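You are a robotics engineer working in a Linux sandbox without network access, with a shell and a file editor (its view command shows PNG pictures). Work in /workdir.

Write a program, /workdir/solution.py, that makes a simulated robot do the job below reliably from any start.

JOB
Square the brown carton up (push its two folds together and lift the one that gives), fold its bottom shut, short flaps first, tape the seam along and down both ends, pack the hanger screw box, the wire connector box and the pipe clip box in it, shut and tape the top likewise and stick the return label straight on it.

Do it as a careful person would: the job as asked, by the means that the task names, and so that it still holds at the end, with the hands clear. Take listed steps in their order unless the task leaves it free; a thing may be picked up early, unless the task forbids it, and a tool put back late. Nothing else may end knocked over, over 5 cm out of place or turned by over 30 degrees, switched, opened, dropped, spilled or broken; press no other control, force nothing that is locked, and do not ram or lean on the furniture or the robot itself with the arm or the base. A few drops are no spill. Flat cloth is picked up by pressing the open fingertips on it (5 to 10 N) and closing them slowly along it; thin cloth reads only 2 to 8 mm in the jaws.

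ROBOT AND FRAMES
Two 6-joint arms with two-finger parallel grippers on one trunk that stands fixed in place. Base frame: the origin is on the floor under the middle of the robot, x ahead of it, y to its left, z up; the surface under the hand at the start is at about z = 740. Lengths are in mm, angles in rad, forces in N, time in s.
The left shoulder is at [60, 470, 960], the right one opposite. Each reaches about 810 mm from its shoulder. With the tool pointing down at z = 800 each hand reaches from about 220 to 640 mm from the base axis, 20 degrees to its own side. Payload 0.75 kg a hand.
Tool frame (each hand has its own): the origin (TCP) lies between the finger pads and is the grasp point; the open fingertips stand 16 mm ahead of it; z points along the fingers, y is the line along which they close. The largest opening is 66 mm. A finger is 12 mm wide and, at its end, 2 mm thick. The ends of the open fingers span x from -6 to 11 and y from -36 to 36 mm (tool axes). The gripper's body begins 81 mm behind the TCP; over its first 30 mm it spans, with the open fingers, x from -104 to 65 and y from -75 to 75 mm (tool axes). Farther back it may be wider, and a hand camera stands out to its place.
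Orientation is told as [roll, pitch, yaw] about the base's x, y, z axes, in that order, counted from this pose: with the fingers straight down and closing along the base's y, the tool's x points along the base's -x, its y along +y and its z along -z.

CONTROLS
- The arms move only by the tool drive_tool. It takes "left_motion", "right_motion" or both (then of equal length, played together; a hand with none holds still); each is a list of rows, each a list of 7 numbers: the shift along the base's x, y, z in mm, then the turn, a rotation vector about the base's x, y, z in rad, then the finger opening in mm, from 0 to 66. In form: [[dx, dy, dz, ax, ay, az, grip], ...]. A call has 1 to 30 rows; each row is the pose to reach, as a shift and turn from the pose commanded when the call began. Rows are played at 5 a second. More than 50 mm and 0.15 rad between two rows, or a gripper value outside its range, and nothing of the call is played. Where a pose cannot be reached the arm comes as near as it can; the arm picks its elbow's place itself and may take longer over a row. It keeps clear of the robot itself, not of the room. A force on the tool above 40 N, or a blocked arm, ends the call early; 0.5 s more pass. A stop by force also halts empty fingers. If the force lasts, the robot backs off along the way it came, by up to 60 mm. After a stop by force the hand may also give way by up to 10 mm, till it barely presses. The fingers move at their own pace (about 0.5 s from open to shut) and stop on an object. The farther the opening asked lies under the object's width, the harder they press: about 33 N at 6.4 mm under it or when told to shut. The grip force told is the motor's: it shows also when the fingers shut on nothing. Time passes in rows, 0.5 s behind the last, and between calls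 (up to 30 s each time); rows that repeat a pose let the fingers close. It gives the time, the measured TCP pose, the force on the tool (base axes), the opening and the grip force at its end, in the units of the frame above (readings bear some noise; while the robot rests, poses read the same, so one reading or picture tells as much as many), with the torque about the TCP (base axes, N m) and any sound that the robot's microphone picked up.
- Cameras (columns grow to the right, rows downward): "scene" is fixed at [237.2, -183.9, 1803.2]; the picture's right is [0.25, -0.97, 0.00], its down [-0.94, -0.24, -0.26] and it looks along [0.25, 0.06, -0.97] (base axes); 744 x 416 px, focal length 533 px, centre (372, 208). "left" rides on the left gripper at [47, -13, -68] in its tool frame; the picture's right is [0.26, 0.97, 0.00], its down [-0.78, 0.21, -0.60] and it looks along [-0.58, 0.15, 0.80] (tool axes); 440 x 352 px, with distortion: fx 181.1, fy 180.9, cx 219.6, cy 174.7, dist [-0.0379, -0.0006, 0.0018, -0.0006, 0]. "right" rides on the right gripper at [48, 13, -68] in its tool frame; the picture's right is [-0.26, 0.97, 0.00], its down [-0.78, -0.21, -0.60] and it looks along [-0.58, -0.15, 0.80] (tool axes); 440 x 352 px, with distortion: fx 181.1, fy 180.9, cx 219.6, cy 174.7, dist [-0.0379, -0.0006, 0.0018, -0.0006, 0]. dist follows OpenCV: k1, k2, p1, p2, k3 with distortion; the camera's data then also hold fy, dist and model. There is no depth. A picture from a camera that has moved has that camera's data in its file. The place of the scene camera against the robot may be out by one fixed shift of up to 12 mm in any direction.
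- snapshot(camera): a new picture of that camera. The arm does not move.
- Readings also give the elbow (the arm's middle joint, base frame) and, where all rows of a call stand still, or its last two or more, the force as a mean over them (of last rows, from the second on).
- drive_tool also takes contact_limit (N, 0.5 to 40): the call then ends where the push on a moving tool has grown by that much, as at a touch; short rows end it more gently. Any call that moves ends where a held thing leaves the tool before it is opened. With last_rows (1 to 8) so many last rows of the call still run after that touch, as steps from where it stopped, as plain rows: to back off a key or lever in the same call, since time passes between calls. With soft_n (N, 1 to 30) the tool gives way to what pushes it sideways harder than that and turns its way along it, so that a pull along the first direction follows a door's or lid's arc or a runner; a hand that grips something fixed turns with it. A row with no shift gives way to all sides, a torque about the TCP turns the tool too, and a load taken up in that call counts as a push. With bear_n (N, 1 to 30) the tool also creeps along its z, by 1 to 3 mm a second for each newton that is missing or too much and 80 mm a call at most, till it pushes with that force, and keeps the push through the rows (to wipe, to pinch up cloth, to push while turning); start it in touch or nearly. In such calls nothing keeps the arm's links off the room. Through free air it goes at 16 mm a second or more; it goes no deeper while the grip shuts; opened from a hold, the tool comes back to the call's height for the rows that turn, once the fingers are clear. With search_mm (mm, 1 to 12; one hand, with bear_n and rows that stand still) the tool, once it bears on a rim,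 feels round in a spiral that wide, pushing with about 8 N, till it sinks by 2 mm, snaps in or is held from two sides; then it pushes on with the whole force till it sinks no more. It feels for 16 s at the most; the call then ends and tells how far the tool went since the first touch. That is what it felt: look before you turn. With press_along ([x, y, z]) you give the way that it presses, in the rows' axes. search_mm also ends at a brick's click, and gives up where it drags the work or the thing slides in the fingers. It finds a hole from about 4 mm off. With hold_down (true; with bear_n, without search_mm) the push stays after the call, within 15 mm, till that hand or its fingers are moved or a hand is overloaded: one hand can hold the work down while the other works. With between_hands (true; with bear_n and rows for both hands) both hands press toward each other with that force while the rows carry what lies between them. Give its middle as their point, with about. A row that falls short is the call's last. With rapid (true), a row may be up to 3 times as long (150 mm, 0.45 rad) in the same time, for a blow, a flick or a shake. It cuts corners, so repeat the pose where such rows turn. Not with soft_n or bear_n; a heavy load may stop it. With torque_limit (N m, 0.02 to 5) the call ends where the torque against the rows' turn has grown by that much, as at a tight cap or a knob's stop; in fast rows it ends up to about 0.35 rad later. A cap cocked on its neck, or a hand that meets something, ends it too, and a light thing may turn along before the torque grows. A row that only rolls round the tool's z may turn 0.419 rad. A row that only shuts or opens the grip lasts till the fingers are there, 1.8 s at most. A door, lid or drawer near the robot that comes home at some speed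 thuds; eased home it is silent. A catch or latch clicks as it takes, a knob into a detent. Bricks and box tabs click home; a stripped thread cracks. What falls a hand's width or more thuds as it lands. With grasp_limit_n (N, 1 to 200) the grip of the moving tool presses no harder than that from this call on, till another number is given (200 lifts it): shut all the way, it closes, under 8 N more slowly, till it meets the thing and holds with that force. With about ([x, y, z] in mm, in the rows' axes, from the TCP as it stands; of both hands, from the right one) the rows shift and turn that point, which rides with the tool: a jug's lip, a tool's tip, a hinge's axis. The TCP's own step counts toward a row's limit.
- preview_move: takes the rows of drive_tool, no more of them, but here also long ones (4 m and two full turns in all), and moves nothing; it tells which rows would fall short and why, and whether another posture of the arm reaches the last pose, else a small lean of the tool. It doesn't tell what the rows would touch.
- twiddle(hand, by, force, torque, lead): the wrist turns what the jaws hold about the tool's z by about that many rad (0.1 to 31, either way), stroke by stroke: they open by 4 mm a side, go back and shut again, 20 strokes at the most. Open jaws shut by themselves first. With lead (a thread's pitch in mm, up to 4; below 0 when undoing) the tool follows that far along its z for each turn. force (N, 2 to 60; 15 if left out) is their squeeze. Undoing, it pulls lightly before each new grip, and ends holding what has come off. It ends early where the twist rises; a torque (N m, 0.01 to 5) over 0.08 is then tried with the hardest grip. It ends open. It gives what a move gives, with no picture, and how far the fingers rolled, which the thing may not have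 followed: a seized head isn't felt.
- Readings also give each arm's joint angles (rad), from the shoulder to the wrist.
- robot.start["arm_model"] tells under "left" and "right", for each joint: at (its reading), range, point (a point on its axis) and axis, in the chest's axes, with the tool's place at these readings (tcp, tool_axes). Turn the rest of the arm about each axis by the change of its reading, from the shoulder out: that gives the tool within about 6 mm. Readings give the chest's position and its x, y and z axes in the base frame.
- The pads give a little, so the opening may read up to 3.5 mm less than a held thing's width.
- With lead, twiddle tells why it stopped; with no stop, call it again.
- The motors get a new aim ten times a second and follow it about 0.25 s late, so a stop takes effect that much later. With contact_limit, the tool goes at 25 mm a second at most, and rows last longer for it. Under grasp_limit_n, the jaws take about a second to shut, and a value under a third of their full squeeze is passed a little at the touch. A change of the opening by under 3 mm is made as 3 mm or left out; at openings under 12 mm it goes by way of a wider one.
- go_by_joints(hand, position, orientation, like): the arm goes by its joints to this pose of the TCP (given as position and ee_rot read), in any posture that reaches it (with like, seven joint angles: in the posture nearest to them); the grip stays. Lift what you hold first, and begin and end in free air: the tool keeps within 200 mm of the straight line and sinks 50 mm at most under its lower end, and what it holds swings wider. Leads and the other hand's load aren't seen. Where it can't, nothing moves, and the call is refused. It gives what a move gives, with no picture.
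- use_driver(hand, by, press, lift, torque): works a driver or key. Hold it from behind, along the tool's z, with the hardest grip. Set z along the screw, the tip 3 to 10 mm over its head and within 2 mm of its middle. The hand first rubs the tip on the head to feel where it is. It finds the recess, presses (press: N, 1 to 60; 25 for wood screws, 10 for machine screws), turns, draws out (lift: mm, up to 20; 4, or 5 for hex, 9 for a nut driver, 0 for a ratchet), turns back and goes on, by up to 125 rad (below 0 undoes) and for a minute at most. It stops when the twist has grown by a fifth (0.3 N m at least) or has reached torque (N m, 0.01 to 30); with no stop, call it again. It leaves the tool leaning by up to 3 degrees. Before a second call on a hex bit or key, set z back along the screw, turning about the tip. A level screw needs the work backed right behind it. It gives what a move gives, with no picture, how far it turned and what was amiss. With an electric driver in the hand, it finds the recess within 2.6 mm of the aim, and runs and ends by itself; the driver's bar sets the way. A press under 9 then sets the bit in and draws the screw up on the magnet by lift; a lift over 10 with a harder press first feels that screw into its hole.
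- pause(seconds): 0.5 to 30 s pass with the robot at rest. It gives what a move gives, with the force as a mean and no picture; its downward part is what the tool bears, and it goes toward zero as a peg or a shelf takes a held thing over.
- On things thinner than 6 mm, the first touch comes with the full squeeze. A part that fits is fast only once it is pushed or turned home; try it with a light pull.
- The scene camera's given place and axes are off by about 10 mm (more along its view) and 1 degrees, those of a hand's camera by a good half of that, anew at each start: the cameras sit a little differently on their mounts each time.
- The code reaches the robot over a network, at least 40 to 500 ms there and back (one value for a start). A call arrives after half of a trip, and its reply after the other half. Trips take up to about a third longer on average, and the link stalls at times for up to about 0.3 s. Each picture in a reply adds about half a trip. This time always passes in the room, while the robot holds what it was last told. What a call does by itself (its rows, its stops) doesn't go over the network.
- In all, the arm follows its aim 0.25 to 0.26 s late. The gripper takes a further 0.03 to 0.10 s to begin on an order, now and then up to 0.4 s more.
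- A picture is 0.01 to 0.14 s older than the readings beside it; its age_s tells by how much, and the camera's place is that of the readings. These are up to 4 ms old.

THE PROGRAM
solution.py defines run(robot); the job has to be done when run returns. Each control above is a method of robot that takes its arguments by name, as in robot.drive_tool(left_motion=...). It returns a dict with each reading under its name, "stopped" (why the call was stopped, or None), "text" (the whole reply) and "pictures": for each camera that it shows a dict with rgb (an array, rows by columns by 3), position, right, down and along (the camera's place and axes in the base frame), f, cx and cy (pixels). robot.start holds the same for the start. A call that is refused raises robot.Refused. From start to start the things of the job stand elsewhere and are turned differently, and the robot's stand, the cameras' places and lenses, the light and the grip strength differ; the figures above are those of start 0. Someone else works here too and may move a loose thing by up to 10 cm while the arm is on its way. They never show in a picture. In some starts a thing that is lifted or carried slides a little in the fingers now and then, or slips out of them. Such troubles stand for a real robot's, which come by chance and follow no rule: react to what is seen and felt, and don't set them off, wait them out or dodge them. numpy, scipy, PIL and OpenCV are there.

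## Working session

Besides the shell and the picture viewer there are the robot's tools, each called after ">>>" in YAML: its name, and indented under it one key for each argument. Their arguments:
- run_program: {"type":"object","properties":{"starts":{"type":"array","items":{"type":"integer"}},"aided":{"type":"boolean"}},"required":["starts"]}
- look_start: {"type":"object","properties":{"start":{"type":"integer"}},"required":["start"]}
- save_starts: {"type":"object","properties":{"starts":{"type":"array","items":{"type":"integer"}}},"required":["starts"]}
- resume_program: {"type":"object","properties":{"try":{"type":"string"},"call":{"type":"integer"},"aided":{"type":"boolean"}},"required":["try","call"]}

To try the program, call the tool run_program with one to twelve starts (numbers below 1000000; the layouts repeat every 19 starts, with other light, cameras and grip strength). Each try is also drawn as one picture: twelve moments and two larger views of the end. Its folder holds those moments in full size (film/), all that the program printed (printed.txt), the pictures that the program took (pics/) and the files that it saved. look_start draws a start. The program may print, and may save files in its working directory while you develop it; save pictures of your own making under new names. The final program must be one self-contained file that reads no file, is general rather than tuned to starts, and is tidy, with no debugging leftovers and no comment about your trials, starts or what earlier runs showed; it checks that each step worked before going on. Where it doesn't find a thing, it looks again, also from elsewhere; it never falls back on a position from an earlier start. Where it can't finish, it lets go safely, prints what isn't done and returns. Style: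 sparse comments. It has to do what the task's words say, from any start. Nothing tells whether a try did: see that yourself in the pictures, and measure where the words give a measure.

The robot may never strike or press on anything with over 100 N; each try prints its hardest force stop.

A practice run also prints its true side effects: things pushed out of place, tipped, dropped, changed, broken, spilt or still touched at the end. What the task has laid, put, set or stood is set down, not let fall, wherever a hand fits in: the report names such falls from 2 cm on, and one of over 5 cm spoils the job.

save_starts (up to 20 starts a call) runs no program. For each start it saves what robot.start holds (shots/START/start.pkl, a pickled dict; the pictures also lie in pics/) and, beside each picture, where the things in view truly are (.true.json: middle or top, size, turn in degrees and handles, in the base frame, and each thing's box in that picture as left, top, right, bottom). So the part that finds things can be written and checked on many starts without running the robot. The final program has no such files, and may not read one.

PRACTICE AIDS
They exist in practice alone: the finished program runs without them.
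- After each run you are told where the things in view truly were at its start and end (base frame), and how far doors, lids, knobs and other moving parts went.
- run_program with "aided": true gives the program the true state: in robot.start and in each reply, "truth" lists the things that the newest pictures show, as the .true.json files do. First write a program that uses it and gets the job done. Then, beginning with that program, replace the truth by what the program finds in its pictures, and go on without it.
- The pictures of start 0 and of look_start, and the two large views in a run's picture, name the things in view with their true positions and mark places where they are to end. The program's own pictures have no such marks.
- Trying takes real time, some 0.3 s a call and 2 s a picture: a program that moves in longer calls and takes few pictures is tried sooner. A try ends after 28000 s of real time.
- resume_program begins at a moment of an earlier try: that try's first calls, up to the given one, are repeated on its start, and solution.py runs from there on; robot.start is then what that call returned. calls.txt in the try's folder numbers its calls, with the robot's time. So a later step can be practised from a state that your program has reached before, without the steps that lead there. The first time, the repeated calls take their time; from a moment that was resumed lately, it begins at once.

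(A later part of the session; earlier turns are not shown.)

```bash
cd /workdir; sed -n 1,380p src/d_steps.py
```

```text
# ---------------------------------------------------------------- the job

LEAN, LEVER = {'left': 11, 'right': 25}, {'left': 199, 'right': 241}
GRIP_DEPTH = 6
PACKING = {'wire connector box': dict(e=-55, slide=0, on=0, tilt=13, ahead=-22),
           'pipe clip box': dict(e=8, slide=34, on=0, tilt=8, ahead=0),
           'hanger screw box': dict(e=-45, slide=0, on=40, tilt=13, ahead=-13)}


class Job(Eyes):
    def __init__(self, robot):
        super().__init__(robot)
        self.load, self.gun_place, self.gun_lost, self.label_taken = {}, None, False, False
        self.tolerated = self.tapings = 0

    def withdraw(self, **ways):
        """Take hands off the work and out of the picture."""
        self.sync(*ways)
        self.go({h: within_reach(h, self.cmd[h][0] + by, self.cmd[h][1]) for h, by in ways.items()}, step=25)
        self.home(*ways)

    def persist(self, step, *args):
        """Every step begins with a look, so after a mishap the hands let go and it is done again."""
        for attempt in range(6):
            try:
                if attempt:
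                    self.release()
                step(*args)
                return True
            except Exception as trouble:
                print(f'Trouble: {trouble}.')
                log('' if isinstance(trouble, Failed) else __import__('traceback').format_exc()[-700:])
        return False

    def give_up(self):
        """Let go of everything; what cannot be put back in its place is set down where it is."""
        if not self.persist(self.release):
            for hand in self.load:
                self.press(hand, 8, tries=8)
                self.grip(hand, 66)
                self.shift(hand, 100 * Z)

    def holds(self, hand):
        return self.jaws[hand] == 0 and self.opening(hand) > 12

    def check_load(self):
        for hand, thing in self.load.items():
            if not self.holds(hand):
                raise Failed(f'the {thing} slipped from the fingers')

    def release(self):
        """Take the hands off the work, and set down what they carry."""
        self.sync(*HANDS)
        self.load = {h: thing for h, thing in self.load.items() if self.holds(h)}
        empty = [h for h in HANDS if h not in self.load]
        for h in empty:
            if self.jaws[h] + 1.5 < self.opening(h):
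                self.grip(h, min(66, self.opening(h) + 25))
        for h in self.load:
            self.lift(h, 130)
        if empty:
            self.withdraw(**{h: max(0, 1010 - self.tip(h)[2]) * Z - 25 * level(self.pose(h)[1][:, 2], 0) for h in empty})
        for h, thing in list(self.load.items()):
            if thing in BOXES:
                self.put_box(h, thing, self.free_spot(thing, lambda box: self.parking(box) + norm(box.c - SHOULDER[h]) * (h == 'right')))
            else:
                self.put_gun_back()
            self.home(h)

    def obstacles(self, *but):
        return [self.feeder, *gun_parts(self.gun)] + [box for name, box in self.boxes.items() if name not in but]

    # ---- boxes

    def box_grasp(self, hand, name, packing=False, box=None):
        """The most upright reachable grasp across a box that keeps clear of the other things, or the one for packing."""
        box, others, best = box or self.boxes[name], self.obstacles(name), None
        tilts, leans, ahead = (0, 10, -10, 20, -20, 30, -30, 38, -38), (0, 6, -6, 12, -12), 0
        if packing:
            tilts, leans, ahead = [PACKING[name]['tilt']], [0], PACKING[name]['ahead']
        if packing or self.carton.c[2] == ON_BOTTOM:
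            k = self.places['top']
            others.append(Thing(k.at(0, 15), k.az, (LENGTH + 8 + packing, WIDTH + 38 + packing, 190)))
        for half, tilt, lean in itertools.product((0, 180), tilts, leans):
            p = level(box.c + ahead * heading(box.az + half), TABLE + box.size[2] - GRIP_DEPTH)
            R = aim(box.az + half, tilt) @ turn(X, lean)
            if reaches(hand, p, R) and reaches(hand, p + 70 * Z, R):
                gap = hand_gap(p, R, others)
                cost = (abs(tilt) + 3 * abs(lean) + 4 * abs(joints(hand, p, R)[5]) + 8 * max(0, 4 - gap)
                        + max(0, stretch(hand, p, R) - 560))
                if (best is None or cost < best[0]) and gap > (0 if packing else -2):
                    best = cost, (p, R)

    def pick_box(self, hand, name, packing=0):
        """Lift a box; gives the height of the tool over its underside, or None if this hand cannot take it."""
        for _ in range(5):
            self.jaws[hand] = 66
            grasp = self.box_grasp(hand, name, packing)
            if grasp is None:
                return None
            p, R = grasp
            self.travel({hand: [within_reach(hand, p + 170 * Z, R, 575), (p - 72 * R[:, 2], R)]})
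            if not self.see_box(hand, name):
                continue
            grasp = self.box_grasp(hand, name, packing)
            if grasp is None or norm(grasp[0] - p) > 25 or norm(rotvec(grasp[1] @ R.T)) > .5:
                self.shift(hand, 100 * Z)
                continue
            p, R = grasp
            self.go({hand: (p + 28 * Z + self.cmd[hand][0] - self.pose(hand)[0], R)}, step=20)
            self.settle({hand: (p + 28 * Z, R)}, 1.5)
            if self.shift(hand, -28 * Z, step=10, contact_limit=18):
                self.settle({hand: (p, R)}, 4, 1)
                self.grip(hand, 0, 20, 5)
                height = self.pose(hand)[0][2] - TABLE
                if self.opening(hand) > BOXES[name][1] - 9 and self.lift(hand, 80) and self.holds(hand):
                    self.load[hand] = name
                    return height
                if self.holds(hand):
                    self.go({hand: (p, R)}, step=10)
                self.grip(hand, 66)
            self.lift(hand, 100)
        raise Failed(f'the {name} could not be picked up')

    def put_box(self, hand, name, place):
        size = BOXES[name]
        R = self.cmd[hand][1]
        turns = [turn(Z, wrap(place.az - self.boxes[name].az + half)) @ R for half in (0, 180)]
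        p = level(place.c, TABLE + size[2] - GRIP_DEPTH)
        R = min(turns, key=lambda R: 9 * (not reaches(hand, p, R)) + abs(joints(hand, p, R)[5]) + max(0, stretch(hand, p, R) - 555) / 10)
        self.travel({hand: [within_reach(hand, level(self.cmd[hand][0], TABLE + 190), self.cmd[hand][1], 562),
                            within_reach(hand, p + 150 * Z, R, 570)]})
        self.go({hand: [within_reach(hand, p + up * Z, R, 590) for up in (90, 20)]}, step=25)
        self.settle({hand: (p + 14 * Z, R)}, 4, 1)
        self.shift(hand, (p[2] - 2 - self.pose(hand)[0][2]) * Z, step=7)
        self.check_load()
        self.grip(hand, 66)
        del self.load[hand]
        self.shift(hand, 60 * Z)
        self.lift(hand, 60)
        self.boxes[name] = Thing(level(place.c, TABLE), place.az, size)

    def free_spot(self, name, cost, awkward=lambda box: 0):
        """The cheapest place for a box with room for the fingers round it."""
        edge, left_edge = self.edges
        spots = [Thing((x, y, TABLE), az, BOXES[name]) for x in np.arange(max(edge, 230) + 40, 640, 15)
                 for y in np.arange(left_edge - 42, -150, -15) for az in (0, 90)]
        best = None
        for score, box in sorted(((cost(box), box) for box in spots), key=lambda pair: pair[0]):
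            if best and score > best[0]:
                break
            rim = box.outline()
            if rim[:, 0].min() > edge + 12 and rim[:, 1].max() < left_edge - 12:
                fingers = np.array([box.at(e, f) for e in (-25, 25) for f in (-48, 48)])
                score += 4 * max(0, 20 - min(t.distance(np.r_[rim, fingers]).min() for t in self.obstacles(name))) ** 2
                if best is None or score < best[0]:
                    score += awkward(box)
                if best is None or score < best[0]:
                    best = score, box
        return best[1]

    def work_gap(self, box):
        points = outlines([box])
        return min(zone_gaps(k.c[None], k.az, STAGES[stage]['free'], points)[0] for stage, k in self.places.items())

    def parking(self, box):
        lane = zone_gaps(self.places['top'].c[None], self.places['top'].az, [(0, 330, -70, 70, 0)], outlines([box]))[0]
        far = max(0, norm(box.c[:2] - SHOULDER['left'][:2]) - 550)
        return max(0, 45 - self.work_gap(box)) ** 2 + .3 * norm(box.c[:2] - (470, 330)) + .2 * box.az + np.clip(20 - lane, 0, 60) + 2 * far

    def footprint(self):
        k = self.carton
        return Thing(k.at(-83), k.az, (408, 274, 9)) if k.c[2] < ON_BOTTOM else Thing(k.c, k.az, (LENGTH + 8, WIDTH + 8, 190))

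    def shove(self, name):
        """Drag a hemmed-in box by its top to where the fingers fit round it."""
        box, others = self.boxes[name], self.obstacles(name) + [self.footprint()]
        least = min(8, min(t.distance(box.outline()).min() for t in others) - 1)
        ways = sorted(itertools.product(range(30, 160, 20), range(0, 360, 15)), key=lambda way: way[0] * (1 + abs(sin(way[1]))))
        for (distance, az), hand in itertools.product(ways, HANDS):
            way = distance * heading(box.az + az)
            places = [Thing(box.c + t * way, box.az, box.size) for t in (.3, .6, .8, 1)]
            rim = np.concatenate([place.outline() for place in places])
            if min(t.distance(rim).min() for t in others) < least or not self.on_table(places[-1].c - (60, -70, 0)):
                continue
            poses = [tip_at(box.at(z=box.size[2]), aim(box.az + side, tilt)) for tilt in (0, 15, 30, -15) for side in (90, -90)]
            poses = [(p, R) for p, R in poses if all(reaches(hand, q, R, 580) and hand_gap(q, R, others) > 3 for q in (p, p + way))]
            if poses and all(self.box_grasp(hand, name, box=place) for place in places[2:]):
                break
        else:
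            raise Failed(f'the {name} is hemmed in')
        p, R = poses[0]
        self.jaws[hand] = 44
        self.travel({hand: (p + 130 * Z, R)})
        self.land(hand, p + 12 * Z, R)
        self.press(hand, 4)
        for _ in range(2):
            self.shift(hand, level(p + way - self.pose(hand)[0], 0), step=12, bear_n=6, press_along=[0, 0, -1])
        self.withdraw(**{hand: 110 * Z})
        self.see_boxes(name)

    def park(self, name):
        """Stand a box where the left hand can pack it from, to the left of all work on the carton."""
        def handover(box):
            return max(norm(box.c[:2] - SHOULDER[h][:2]) for h in HANDS) + .2 * (90 - box.az) + 9 * max(0, gap - carton.distance(box.outline()).min())

        def awkward(box):
            grasp = self.box_grasp('left', name, 50, box)
            return .5 * max(0, stretch('left', *grasp) - 560) ** 2 if grasp else 600

        carton = self.footprint()
        gap = 20 + carton.size[2] / 2.5
        if not any(self.box_grasp(h, name) for h in HANDS):
            self.shove(name)
        if not self.pick_box('left', name):
            self.home('left')
            if not self.pick_box('right', name):
                raise Failed(f'the {name} is out of reach')
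            self.put_box('right', name, self.free_spot(name, handover))
            self.home('right')
            if not self.pick_box('left', name):
                raise Failed(f'the {name} is out of reach')
        self.put_box('left', name, self.free_spot(name, self.parking, awkward))

    def make_room(self):
        """Where the tape gun cramps the flat carton, it is slid aside until it is needed."""
        aside = Thing(self.gun.c - 90 * Y, self.gun.az, GUN)
        now, then = (plan_place(STAGES['square'], [self.feeder, *gun_parts(gun)], self.edges, self.carton)[0] for gun in (self.gun, aside))
        log('room', now, then)
        if now > then + 350 and not self.gun_place:
            self.gun_place = self.gun
            self.slide_gun(aside)
            self.home('right')

    def clear_table(self):
        self.survey()
        self.make_room()
        self.places = {stage: plan_place(STAGES[stage], self.obstacles(*BOXES), self.edges, self.carton)[1] for stage in STAGES}
        for name in sorted(BOXES, key=lambda name: -self.boxes[name].c[1]):
            if self.work_gap(self.boxes[name]) < 30 or not self.box_grasp('left', name, 40):
                self.park(name)
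        self.home('left')

    # ---- squaring

    def drag_flat(self, k, goal, e):
        """Slide the flat carton with the right fingertips at e along it."""
        az = azimuth((k.at(e) + goal.at(e)) / 2 - SHOULDER['right']) + (k.az - goal.az) / 2
        p, R = tip_at(level(k.at(e, 5), TABLE + 8 + WIDTH * sin(self.wall_angle)), aim(az, 12))
        self.jaws['right'] = 66
        self.travel({'right': [(p + 130 * Z, R), (p + 15 * Z, R)]})
        self.expect_lying(k, 25)
        self.press('right', 5)
        for _ in range(3):
            k, tip, (p, R) = self.carton, self.tip('right'), self.cmd['right']
            way, swing = level(goal.at(*k.local(tip)) - tip, 0), goal.az - k.az
            if norm(way) < 6 and abs(swing) < 3:
                break
            bend = X * way[0] if way[0] < 0 else Y * way[1]
            self.go({'right': [within_reach('right', p + bend, turn(Z, swing / 2) @ R), within_reach('right', p + way, turn(Z, swing) @ R)]},
                    step=18, swing=.06, bear_n=10, press_along=[0, 0, -1])
            self.carton = Thing(level(goal.c + self.tip('right') - tip - way, k.c[2]), goal.az)
            self.see_lying(False)
        log('DRAG', e, I(goal.c), goal.az)
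        self.withdraw(right=120 * Z)

    def better_place(self, k, gain):
        """Where the flat carton is easier to open by that much, and the spot to drag it by; drawn aside by one end, it turns about the other."""
        scene = STAGES['square'], self.obstacles(), self.edges, k

        def cost(place):
            return place_costs(*scene, level(place.c, 0)[None], place.az)[0]

        def room(place):
            return zone_gaps(place.c[None], place.az, [(-287, 121, -137, 137, 0)], outlines(self.obstacles()))[0]

        least, goal = plan_place(*scene, turns=k.az + vec(-4, 0, 4))
        plans = [(cost(k), None), (1.2 * least + gain, (goal, -10))]
        least, goal = plan_place(*scene)
        for e, pivot in (95, -196), (-196, 95):
            place = Thing(k.at(pivot) - pivot * heading(goal.az), goal.az)
            if room(place) > min(8, room(k)) and max(self.edges[0] + 40, ROBOT_FRONT + 130) < place.at(e)[0] < FAR_LIMIT - 130:
                plans.append((1.3 * least + 2 * gain + cost(place) / 1e4, (place, e)))
        log('flat', [round(c) for c, _ in plans])
        return min(plans, key=lambda plan: plan[0])[1]

    def stops(self, k):
        """Poses of the left fingertips against the left fold, and higher up, where the wall can lean over them."""
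        def poses(skew, roll):
            return [tip_at(level(k.at(LENGTH / 2 + 19), TABLE + up), aim(k.az + 180 + skew, tilt, roll))
                    for up, tilt in ((0, 45), (45, 66), (150, 45))]

        def awkward(way):
            cost = abs(way[0]) + 200 * (np.ptp([joints('left', *pose)[5] for pose in poses(*way)]) > 2)
            return cost + sum(max(0, 25 - hand_gap(*pose, self.obstacles() + [PLATFORM])) + max(0, stretch('left', *pose) - 570)
                              + 200 * (not reaches('left', *pose, 606)) for pose in poses(*way))

        return poses(*min(itertools.product((0, 12, 24, -12), (-90, 90)), key=awkward))[:2]

    def expect_lying(self, k, tolerance):
        if norm(self.see_lying(False).c - k.c) > tolerance:
            raise Failed('the carton was moved')

    def lift_fold(self, k, angle, stop):
        """Push the folds together and lift the right one until the walls stand upright."""
        flat = angle < 20
        self.jaws.update(left=0, right=66)
        hinge = level(k.at(-LENGTH / 2 + 15 * (not flat)), TABLE + 4)
        goals = {'left': stop,
                 'right': tip_at(level(k.at(-LENGTH / 2 - WIDTH - 22), TABLE), aim(k.az, 42)) if flat
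                 else self.on_wall(hinge - 15 * k.e, angle, WIDTH + 15)}
        self.travel({h: [(p + 150 * Z, R), (p + 30 * Z, R)] for h, (p, R) in goals.items()})
        self.settle({h: (p + 15 * Z, R) for h, (p, R) in goals.items()}, 4)
        self.expect_lying(k, 12)
        self.press('left', 6)
        if flat:
            self.press('right', 3)
            start = self.pose('right')
            self.shift('right', 60 * k.e + 5 * Z, step=6, bear_n=1, press_along=[0, 0, -1])
            self.press('right', 10, k.e, tries=7)
            for _ in range(3):
                self.shift('right', 20 * Z, step=10, bear_n=10, press_along=list(k.e))
            tip = self.tip('right')
            angle = np.degrees(np.arcsin(np.clip((tip[2] - TABLE - 4) / (WIDTH + 6), 0, 1)))
            hinge = level(tip + (WIDTH + 6) * cos(angle) * k.e, TABLE + 4)
        else:
            start = self.pose('right')
            self.press('right', 5, cos(angle) * k.e - sin(angle) * Z)
        for a in np.linspace(angle, 92, 6)[1:]:
            radius = norm(k.local(self.tip('right'))[::2] - k.local(hinge)[::2])
            if not 135 < radius < 192:
                self.go({'right': start}, step=12)
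                raise Failed('the fold did not give')
            self.go({'right': self.on_wall(hinge, a, np.clip(radius, 155, 180))}, step=12, bear_n=7,
                    press_along=list(cos(a) * k.e - sin(a) * Z))

    def on_wall(self, hinge, angle, radius):
        k = self.carton
        return tip_at(hinge + radius * (sin(angle) * Z - cos(angle) * k.e), aim(k.az, np.interp(angle, (20, 90), (42, 20))))

    def overbend(self, R):
        """Lean the walls far past upright, as the creases spring back: the right fingertips push on until they slide onto the top."""
        k, lag = self.carton, level(self.cmd['left'][0] - self.pose('left')[0], 0)
        self.wall_angle = 90
        self.go({'left': tip_at(self.tip('left') + lag + 52 * Z, R)}, step=10)
        for gap, height in (222, 166), (194, 159), (160, 159):
            ahead = (self.tip('left') - self.tip('right')) @ k.e - gap
            self.shift('right', np.clip(ahead, 0, 45) * k.e + (TABLE + height - self.tip('right')[2]) * Z, step=7)
            log('    ', k.local(self.tip('right')), k.local(self.tip('left')))
        self.press('right', 8, tries=1, hold_down=True)
        self.withdraw(left=100 * k.e + 110 * Z)
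        self.sync('right')
        last = 180 - np.degrees(np.arcsin(np.clip((self.tip('right')[2] - TABLE - 8) / WIDTH, .7, 1)))
        for a, force in ((last + 134) / 2, 13), (134, 10), (118, 3), (102, 1):
            way = (WIDTH + 5) * ((sin(a) - sin(last)) * Z - (cos(a) - cos(last)) * k.e)
            self.shift('right', way * (1 if a > last else (.5, .5, 1)), step=10, bear_n=force, press_along=[0, 0, -1])
            log('    ', last, a, k.local(self.tip('right')))
            if a == 134:
                self.press('right', 12, tries=1)
                self.wait(1)
            last = a
        self.withdraw(right=100 * Z - 25 * k.e)

    def square(self):
        for attempt in range(8):
            k = self.see_lying()
            if self.wall_angle > 74:
                return
            move = attempt < 5 and self.better_place(k, 80 * (1 + attempt) if self.wall_angle < 20 else 2000)
            if move:
                self.drag_flat(k, *move)
            else:
                low, high = self.stops(k)
                self.lift_fold(k, self.wall_angle, low)
                self.overbend(high[1])
        raise Failed('the carton would not square up')

    # ---- carrying
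```

```bash
cd /workdir; cat src/a_base.py
```

```text
"""Erect, tape, pack, shut and label a carton with two arms (mm, degrees, N)."""
import itertools
import math

import cv2
import numpy as np
from scipy.optimize import least_squares

X, Y, Z = np.eye(3)
HANDS = ('left', 'right')
SIDE = {'left': 1, 'right': -1}
DOWN = np.diag([-1., 1, -1])
TABLE = 740.
TIP, WRIST = 16., 199.7
UPPER, FORE, CRANK = np.hypot(300, 60), 300., np.arctan2(60, 300)
RANGE = np.array([[-3.05, 3.05], [-1.81, 1.22], [.04, 3.1], [-3.05, 3.05], [.1, 2.19], [-3.05, 3.05]])
SHOULDER = {h: np.array([60., 470 * SIDE[h], 960]) for h in HANDS}


class Failed(Exception):
    """A step that did not work out."""


# ---------------------------------------------------------------- geometry

def vec(*a):
    return np.array(a, float)


def norm(v):
    return float(np.linalg.norm(v))


def unit(v):
    return v / np.linalg.norm(v)


def sin(a):
    return np.sin(np.radians(a))


def cos(a):
    return np.cos(np.radians(a))


def wrap(a, period=360):
    return (a + period / 2) % period - period / 2


def heading(a):
    return vec(cos(a), sin(a), 0)


def azimuth(v):
    return np.degrees(np.arctan2(v[1], v[0]))


def level(p, z):
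    return vec(p[0], p[1], z)


def rotation(v):
    return cv2.Rodrigues(np.array(v, float))[0]


def turn(axis, a):
    return rotation(axis * np.radians(a))


def rotvec(R):
    v = vec(R[2, 1] - R[1, 2], R[0, 2] - R[2, 0], R[1, 0] - R[0, 1]) / 2
    s, c = norm(v), (np.trace(R) - 1) / 2
    return v * np.arctan2(s, c) / s if s > 1e-9 else cv2.Rodrigues(R)[0].ravel()


def aim(az, tilt, roll=0):
    """Tool that points down, swung up by tilt toward az; at roll 0 its camera is underneath."""
    return turn(Z, az) @ turn(-Y, tilt) @ DOWN @ turn(Z, roll)


def tip_at(p, R):
    return p - TIP * R[:, 2], R


def joints(hand, p, R):
    """Joint angles for a tool pose; a pose too far away gets the stretched arm."""
    w = p - WRIST * R[:, 2] - SHOULDER[hand]
    d = np.clip(norm(w), 30, UPPER + FORE - .01)
    waist, rise = np.arctan2(w[1], w[0]), np.arctan2(norm(w[:2]), w[2])
    upper = rise - np.arccos((d * d + UPPER ** 2 - FORE ** 2) / (2 * d * UPPER)) - CRANK
    fore = rise + np.arccos((d * d + FORE ** 2 - UPPER ** 2) / (2 * d * FORE))
    M = (rotation(Z * waist) @ rotation(Y * fore)).T @ R
    return vec(waist, upper, fore - upper, np.arctan2(M[1, 2], M[0, 2]),
               np.arccos(np.clip(M[2, 2], -1, 1)), np.arctan2(M[2, 1], -M[2, 0]))


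def tool_pose(hand, q):
    p, R = SHOULDER[hand], np.eye(3)
    links = (0 * Z, vec(60, 0, 300), FORE * Z, 0 * Z, 0 * Z, WRIST * Z)
    for axis, link, a in zip((Z, Y, Y, Z, Y, Z), links, q):
        R = R @ rotation(axis * a)
        p = p + R @ link
    return p, R


def offset_pose(hand, pose, offsets):
    """The pose with every joint turned on by its offset."""
    q = joints(hand, *pose)
    (p0, R0), (p1, R1) = tool_pose(hand, q), tool_pose(hand, q + offsets)
    return pose[0] + p1 - p0, R1 @ R0.T @ pose[1]


def stretch(hand, p, R):
    return norm(p - WRIST * R[:, 2] - SHOULDER[hand])


def reaches(hand, p, R, limit=592):
    q = joints(hand, p, R)
    return stretch(hand, p, R) < limit and np.all(q > RANGE[:, 0] + .06) and np.all(q < RANGE[:, 1] - .06)


def within_reach(hand, p, R, limit=596):
    """The pose, drawn level toward the shoulder as far as the arm needs."""
    w = p - WRIST * R[:, 2] - SHOULDER[hand]
    over = norm(w[:2]) - np.sqrt(max(limit ** 2 - w[2] ** 2, 0))
    return p - max(over, 0) * unit(level(w, 0)), R


def blend(a, b, t):
    return a[0] + t * (b[0] - a[0]), rotation(t * rotvec(b[1] @ a[1].T)) @ a[1]


def row_count(a, b, step, swing):
    return max(1, int(np.ceil(max(norm(b[0] - a[0]) / step, norm(rotvec(b[1] @ a[1].T)) / swing))))


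# ---------------------------------------------------------------- moving

HOME = {'left': (vec(290, 470, 1090), DOWN), 'right': (vec(260, -570, 1090), DOWN)}


class Arms:
    """Keeps track of the commanded poses and turns poses into rows; the joints' offsets are allowed for."""

    def __init__(self, robot):
        self.robot, self.read = robot, robot.start
        self.errors = {h: np.zeros(12) for h in HANDS}
        self.cmd = {h: self.pose(h) for h in HANDS}
        self.jaws = {h: 66. for h in HANDS}
        self.sounds, self.unsure, self.stopped = [], set(), None

    def call(self, control, **args):
        reply = getattr(self.robot, control)(**args)
        if 'left_position' in reply:
            self.read = reply
        if reply.get('heard'):
            self.sounds.append(str(reply['heard']))
        return reply

    def wait(self, seconds):
        self.call('pause', seconds=seconds)

    def as_read(self, hand, pose):
        return offset_pose(hand, pose, -self.errors[hand][:6])

    def as_true(self, hand, pose):
        return offset_pose(hand, pose, self.errors[hand][:6])

    def reading(self, hand):
        r, p, y = self.read[hand + '_ee_rot']
        return vec(*self.read[hand + '_position']), rotation(Z * y) @ rotation(Y * p) @ rotation(X * r) @ DOWN

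    def pose(self, hand):
        return self.as_true(hand, self.reading(hand))

    def tip(self, hand):
        p, R = self.pose(hand)
        return p + TIP * R[:, 2]

    def opening(self, hand):
        return self.read[hand + '_opening']

    def force(self, hand):
        return vec(*self.read[hand + '_ft_force'])

    def sync(self, *hands):
        for h in hands:
            self.cmd[h] = self.pose(h)
            self.unsure.add(h)

    def play(self, paths, **options):
        """Drive through lists of read poses, one a row after the first; False if the robot stopped short."""
        now = {h: path[0] for h, path in paths.items()}
        for i in range(1, max(map(len, paths.values())), 30):
            part = {h: path[i:i + 30] for h, path in paths.items()}
            rows = {h + '_motion': [[*map(float, p - now[h][0]), *map(float, rotvec(R @ now[h][1].T)), float(self.jaws[h])]
                                    for p, R in part[h]] for h in part}
            reply = self.call('drive_tool', **rows, **options)
            self.stopped = reply['stopped']
            if self.stopped or any('out of reach' in key for key in reply):
                self.sync(*part)
                return False
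            for h in part:
                p, R = part[h][-1]
                if 'bear_n' in options and 'between_hands' not in options:
                    d = unit(vec(*options['press_along']))
                    p = p + d * ((self.reading(h)[0] - p) @ d)
                    self.unsure.add(h)
                now[h] = p, R
                self.cmd[h] = self.as_true(h, now[h])
        return True

    def go(self, ways, step=35, swing=.12, rest=0, **options):
        """Straight lines through the given poses of each hand, in step with each other."""
        ways = {h: [self.as_read(h, pose) for pose in [self.cmd[h]] + (way if isinstance(way, list) else [way])]
                for h, way in ways.items()}
        paths = {h: way[:1] for h, way in ways.items()}
        for k in range(1, max(len(way) for way in ways.values())):
            legs = {h: (way[min(k - 1, len(way) - 1)], way[min(k, len(way) - 1)]) for h, way in ways.items()}
            n = max(row_count(*leg, step, swing) for leg in legs.values())
            for h, leg in legs.items():
                paths[h] += [blend(*leg, j / n) for j in range(1, n + 1)]
        return self.play({h: path + path[-1:] * rest for h, path in paths.items()}, **options)

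    def shift(self, hand, by, **options):
        p, R = self.cmd[hand]
        return self.go({hand: within_reach(hand, p + by, R)}, **options)

    def lift(self, hand, height):
        """Up, and in from full stretch, where the elbow's friction would read as a great force."""
        p, R = self.cmd[hand]
        return self.go({hand: within_reach(hand, p + height * Z, R, 562)}, step=20)

    def travel(self, ways):
        """Through free air, evenly in the joints, so that no joint runs into its stop, but never sagging below the straight way."""
        paths = {}
        for h, way in ways.items():
            paths[h], a = [], joints(h, *self.cmd[h])
            for goal in way if isinstance(way, list) else [way]:
                b = joints(h, *within_reach(h, *goal))
                fine = [tool_pose(h, a + t * (b - a)) for t in np.linspace(0, 1, 13)]
                n = max(row_count(u, v, 44 / 12, .135 / 12) for u, v in zip(fine, fine[1:]))
                for t in np.arange(1, n + 1) / n:
                    p, R = tool_pose(h, a + t * (b - a))
                    paths[h].append(within_reach(h, level(p, max(p[2], (1 - t) * fine[0][0][2] + t * fine[-1][0][2])), R, 600))
                a = b
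        if not self.go(paths, step=49, swing=.148):
            raise Failed('an arm was stopped on its way')

    def home(self, *hands):
        self.travel({h: HOME[h] for h in hands or HANDS})
        for h in self.unsure & set(hands or HANDS):
            self.call('go_by_joints', hand=h, position=list(HOME[h][0]), orientation=[0, 0, 0])
            self.cmd[h] = self.as_true(h, HOME[h])
            self.unsure.remove(h)

    def settle(self, goals, tolerance=2.5, tries=2):
        """Take out the lag of the soft joints."""
        for _ in range(tries):
            off = {h: goal[0] - self.pose(h)[0] for h, goal in goals.items()}
            if max(map(norm, off.values())) < tolerance:
                break
            self.go({h: within_reach(h, self.cmd[h][0] + off[h] * min(1, 30 / (norm(off[h]) + .1)),
                                     goals[h][1] @ self.pose(h)[1].T @ self.cmd[h][1], 603) for h in goals})

    def land(self, hand, p, R):
        """Come down to a pose from above, allowing for the lag that shows on the way."""
        self.go({hand: within_reach(hand, p + 36 * Z, R)}, step=22)
        for _ in range(2):
            off = p - self.pose(hand)[0]
            if norm(off) > 4:
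                self.shift(hand, off, step=12)

    def grip(self, hand, width, force=200, rows=3):
        self.jaws[hand] = width
        self.go({hand: self.cmd[hand]}, rest=rows, grasp_limit_n=force)

    def press(self, hand, force, along=-Z, tries=5, **options):
        """Creep until the tool bears on something with that force."""
        for _ in range(tries):
            before = self.pose(hand)[0]
            self.go({hand: self.cmd[hand]}, rest=9, bear_n=force, press_along=list(map(float, along)), **options)
            if (self.pose(hand)[0] - before) @ along < 2:
                return True
        return False

    def track(self, ways, lead=None, most=.18, **options):
        """Follow poses one call each, leading with the waist by as much as it lags."""
        lead = lead or dict.fromkeys(ways, 0.)
        for poses in zip(*ways.values()):
            goals = dict(zip(ways, poses))
            swung = {h: within_reach(h, SHOULDER[h] + rotation(Z * lead[h]) @ (p - SHOULDER[h]),
                                     rotation(Z * lead[h]) @ R, 602) for h, (p, R) in goals.items()}
            if not self.go(swung, **options):
                break
            for h, (p, R) in goals.items():
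                arm = level(p - SHOULDER[h], 0)
                lead[h] = np.clip(lead[h] + .9 * (p - self.pose(h)[0]) @ np.cross(Z, arm) / (arm @ arm), -most, most)
        return lead
```

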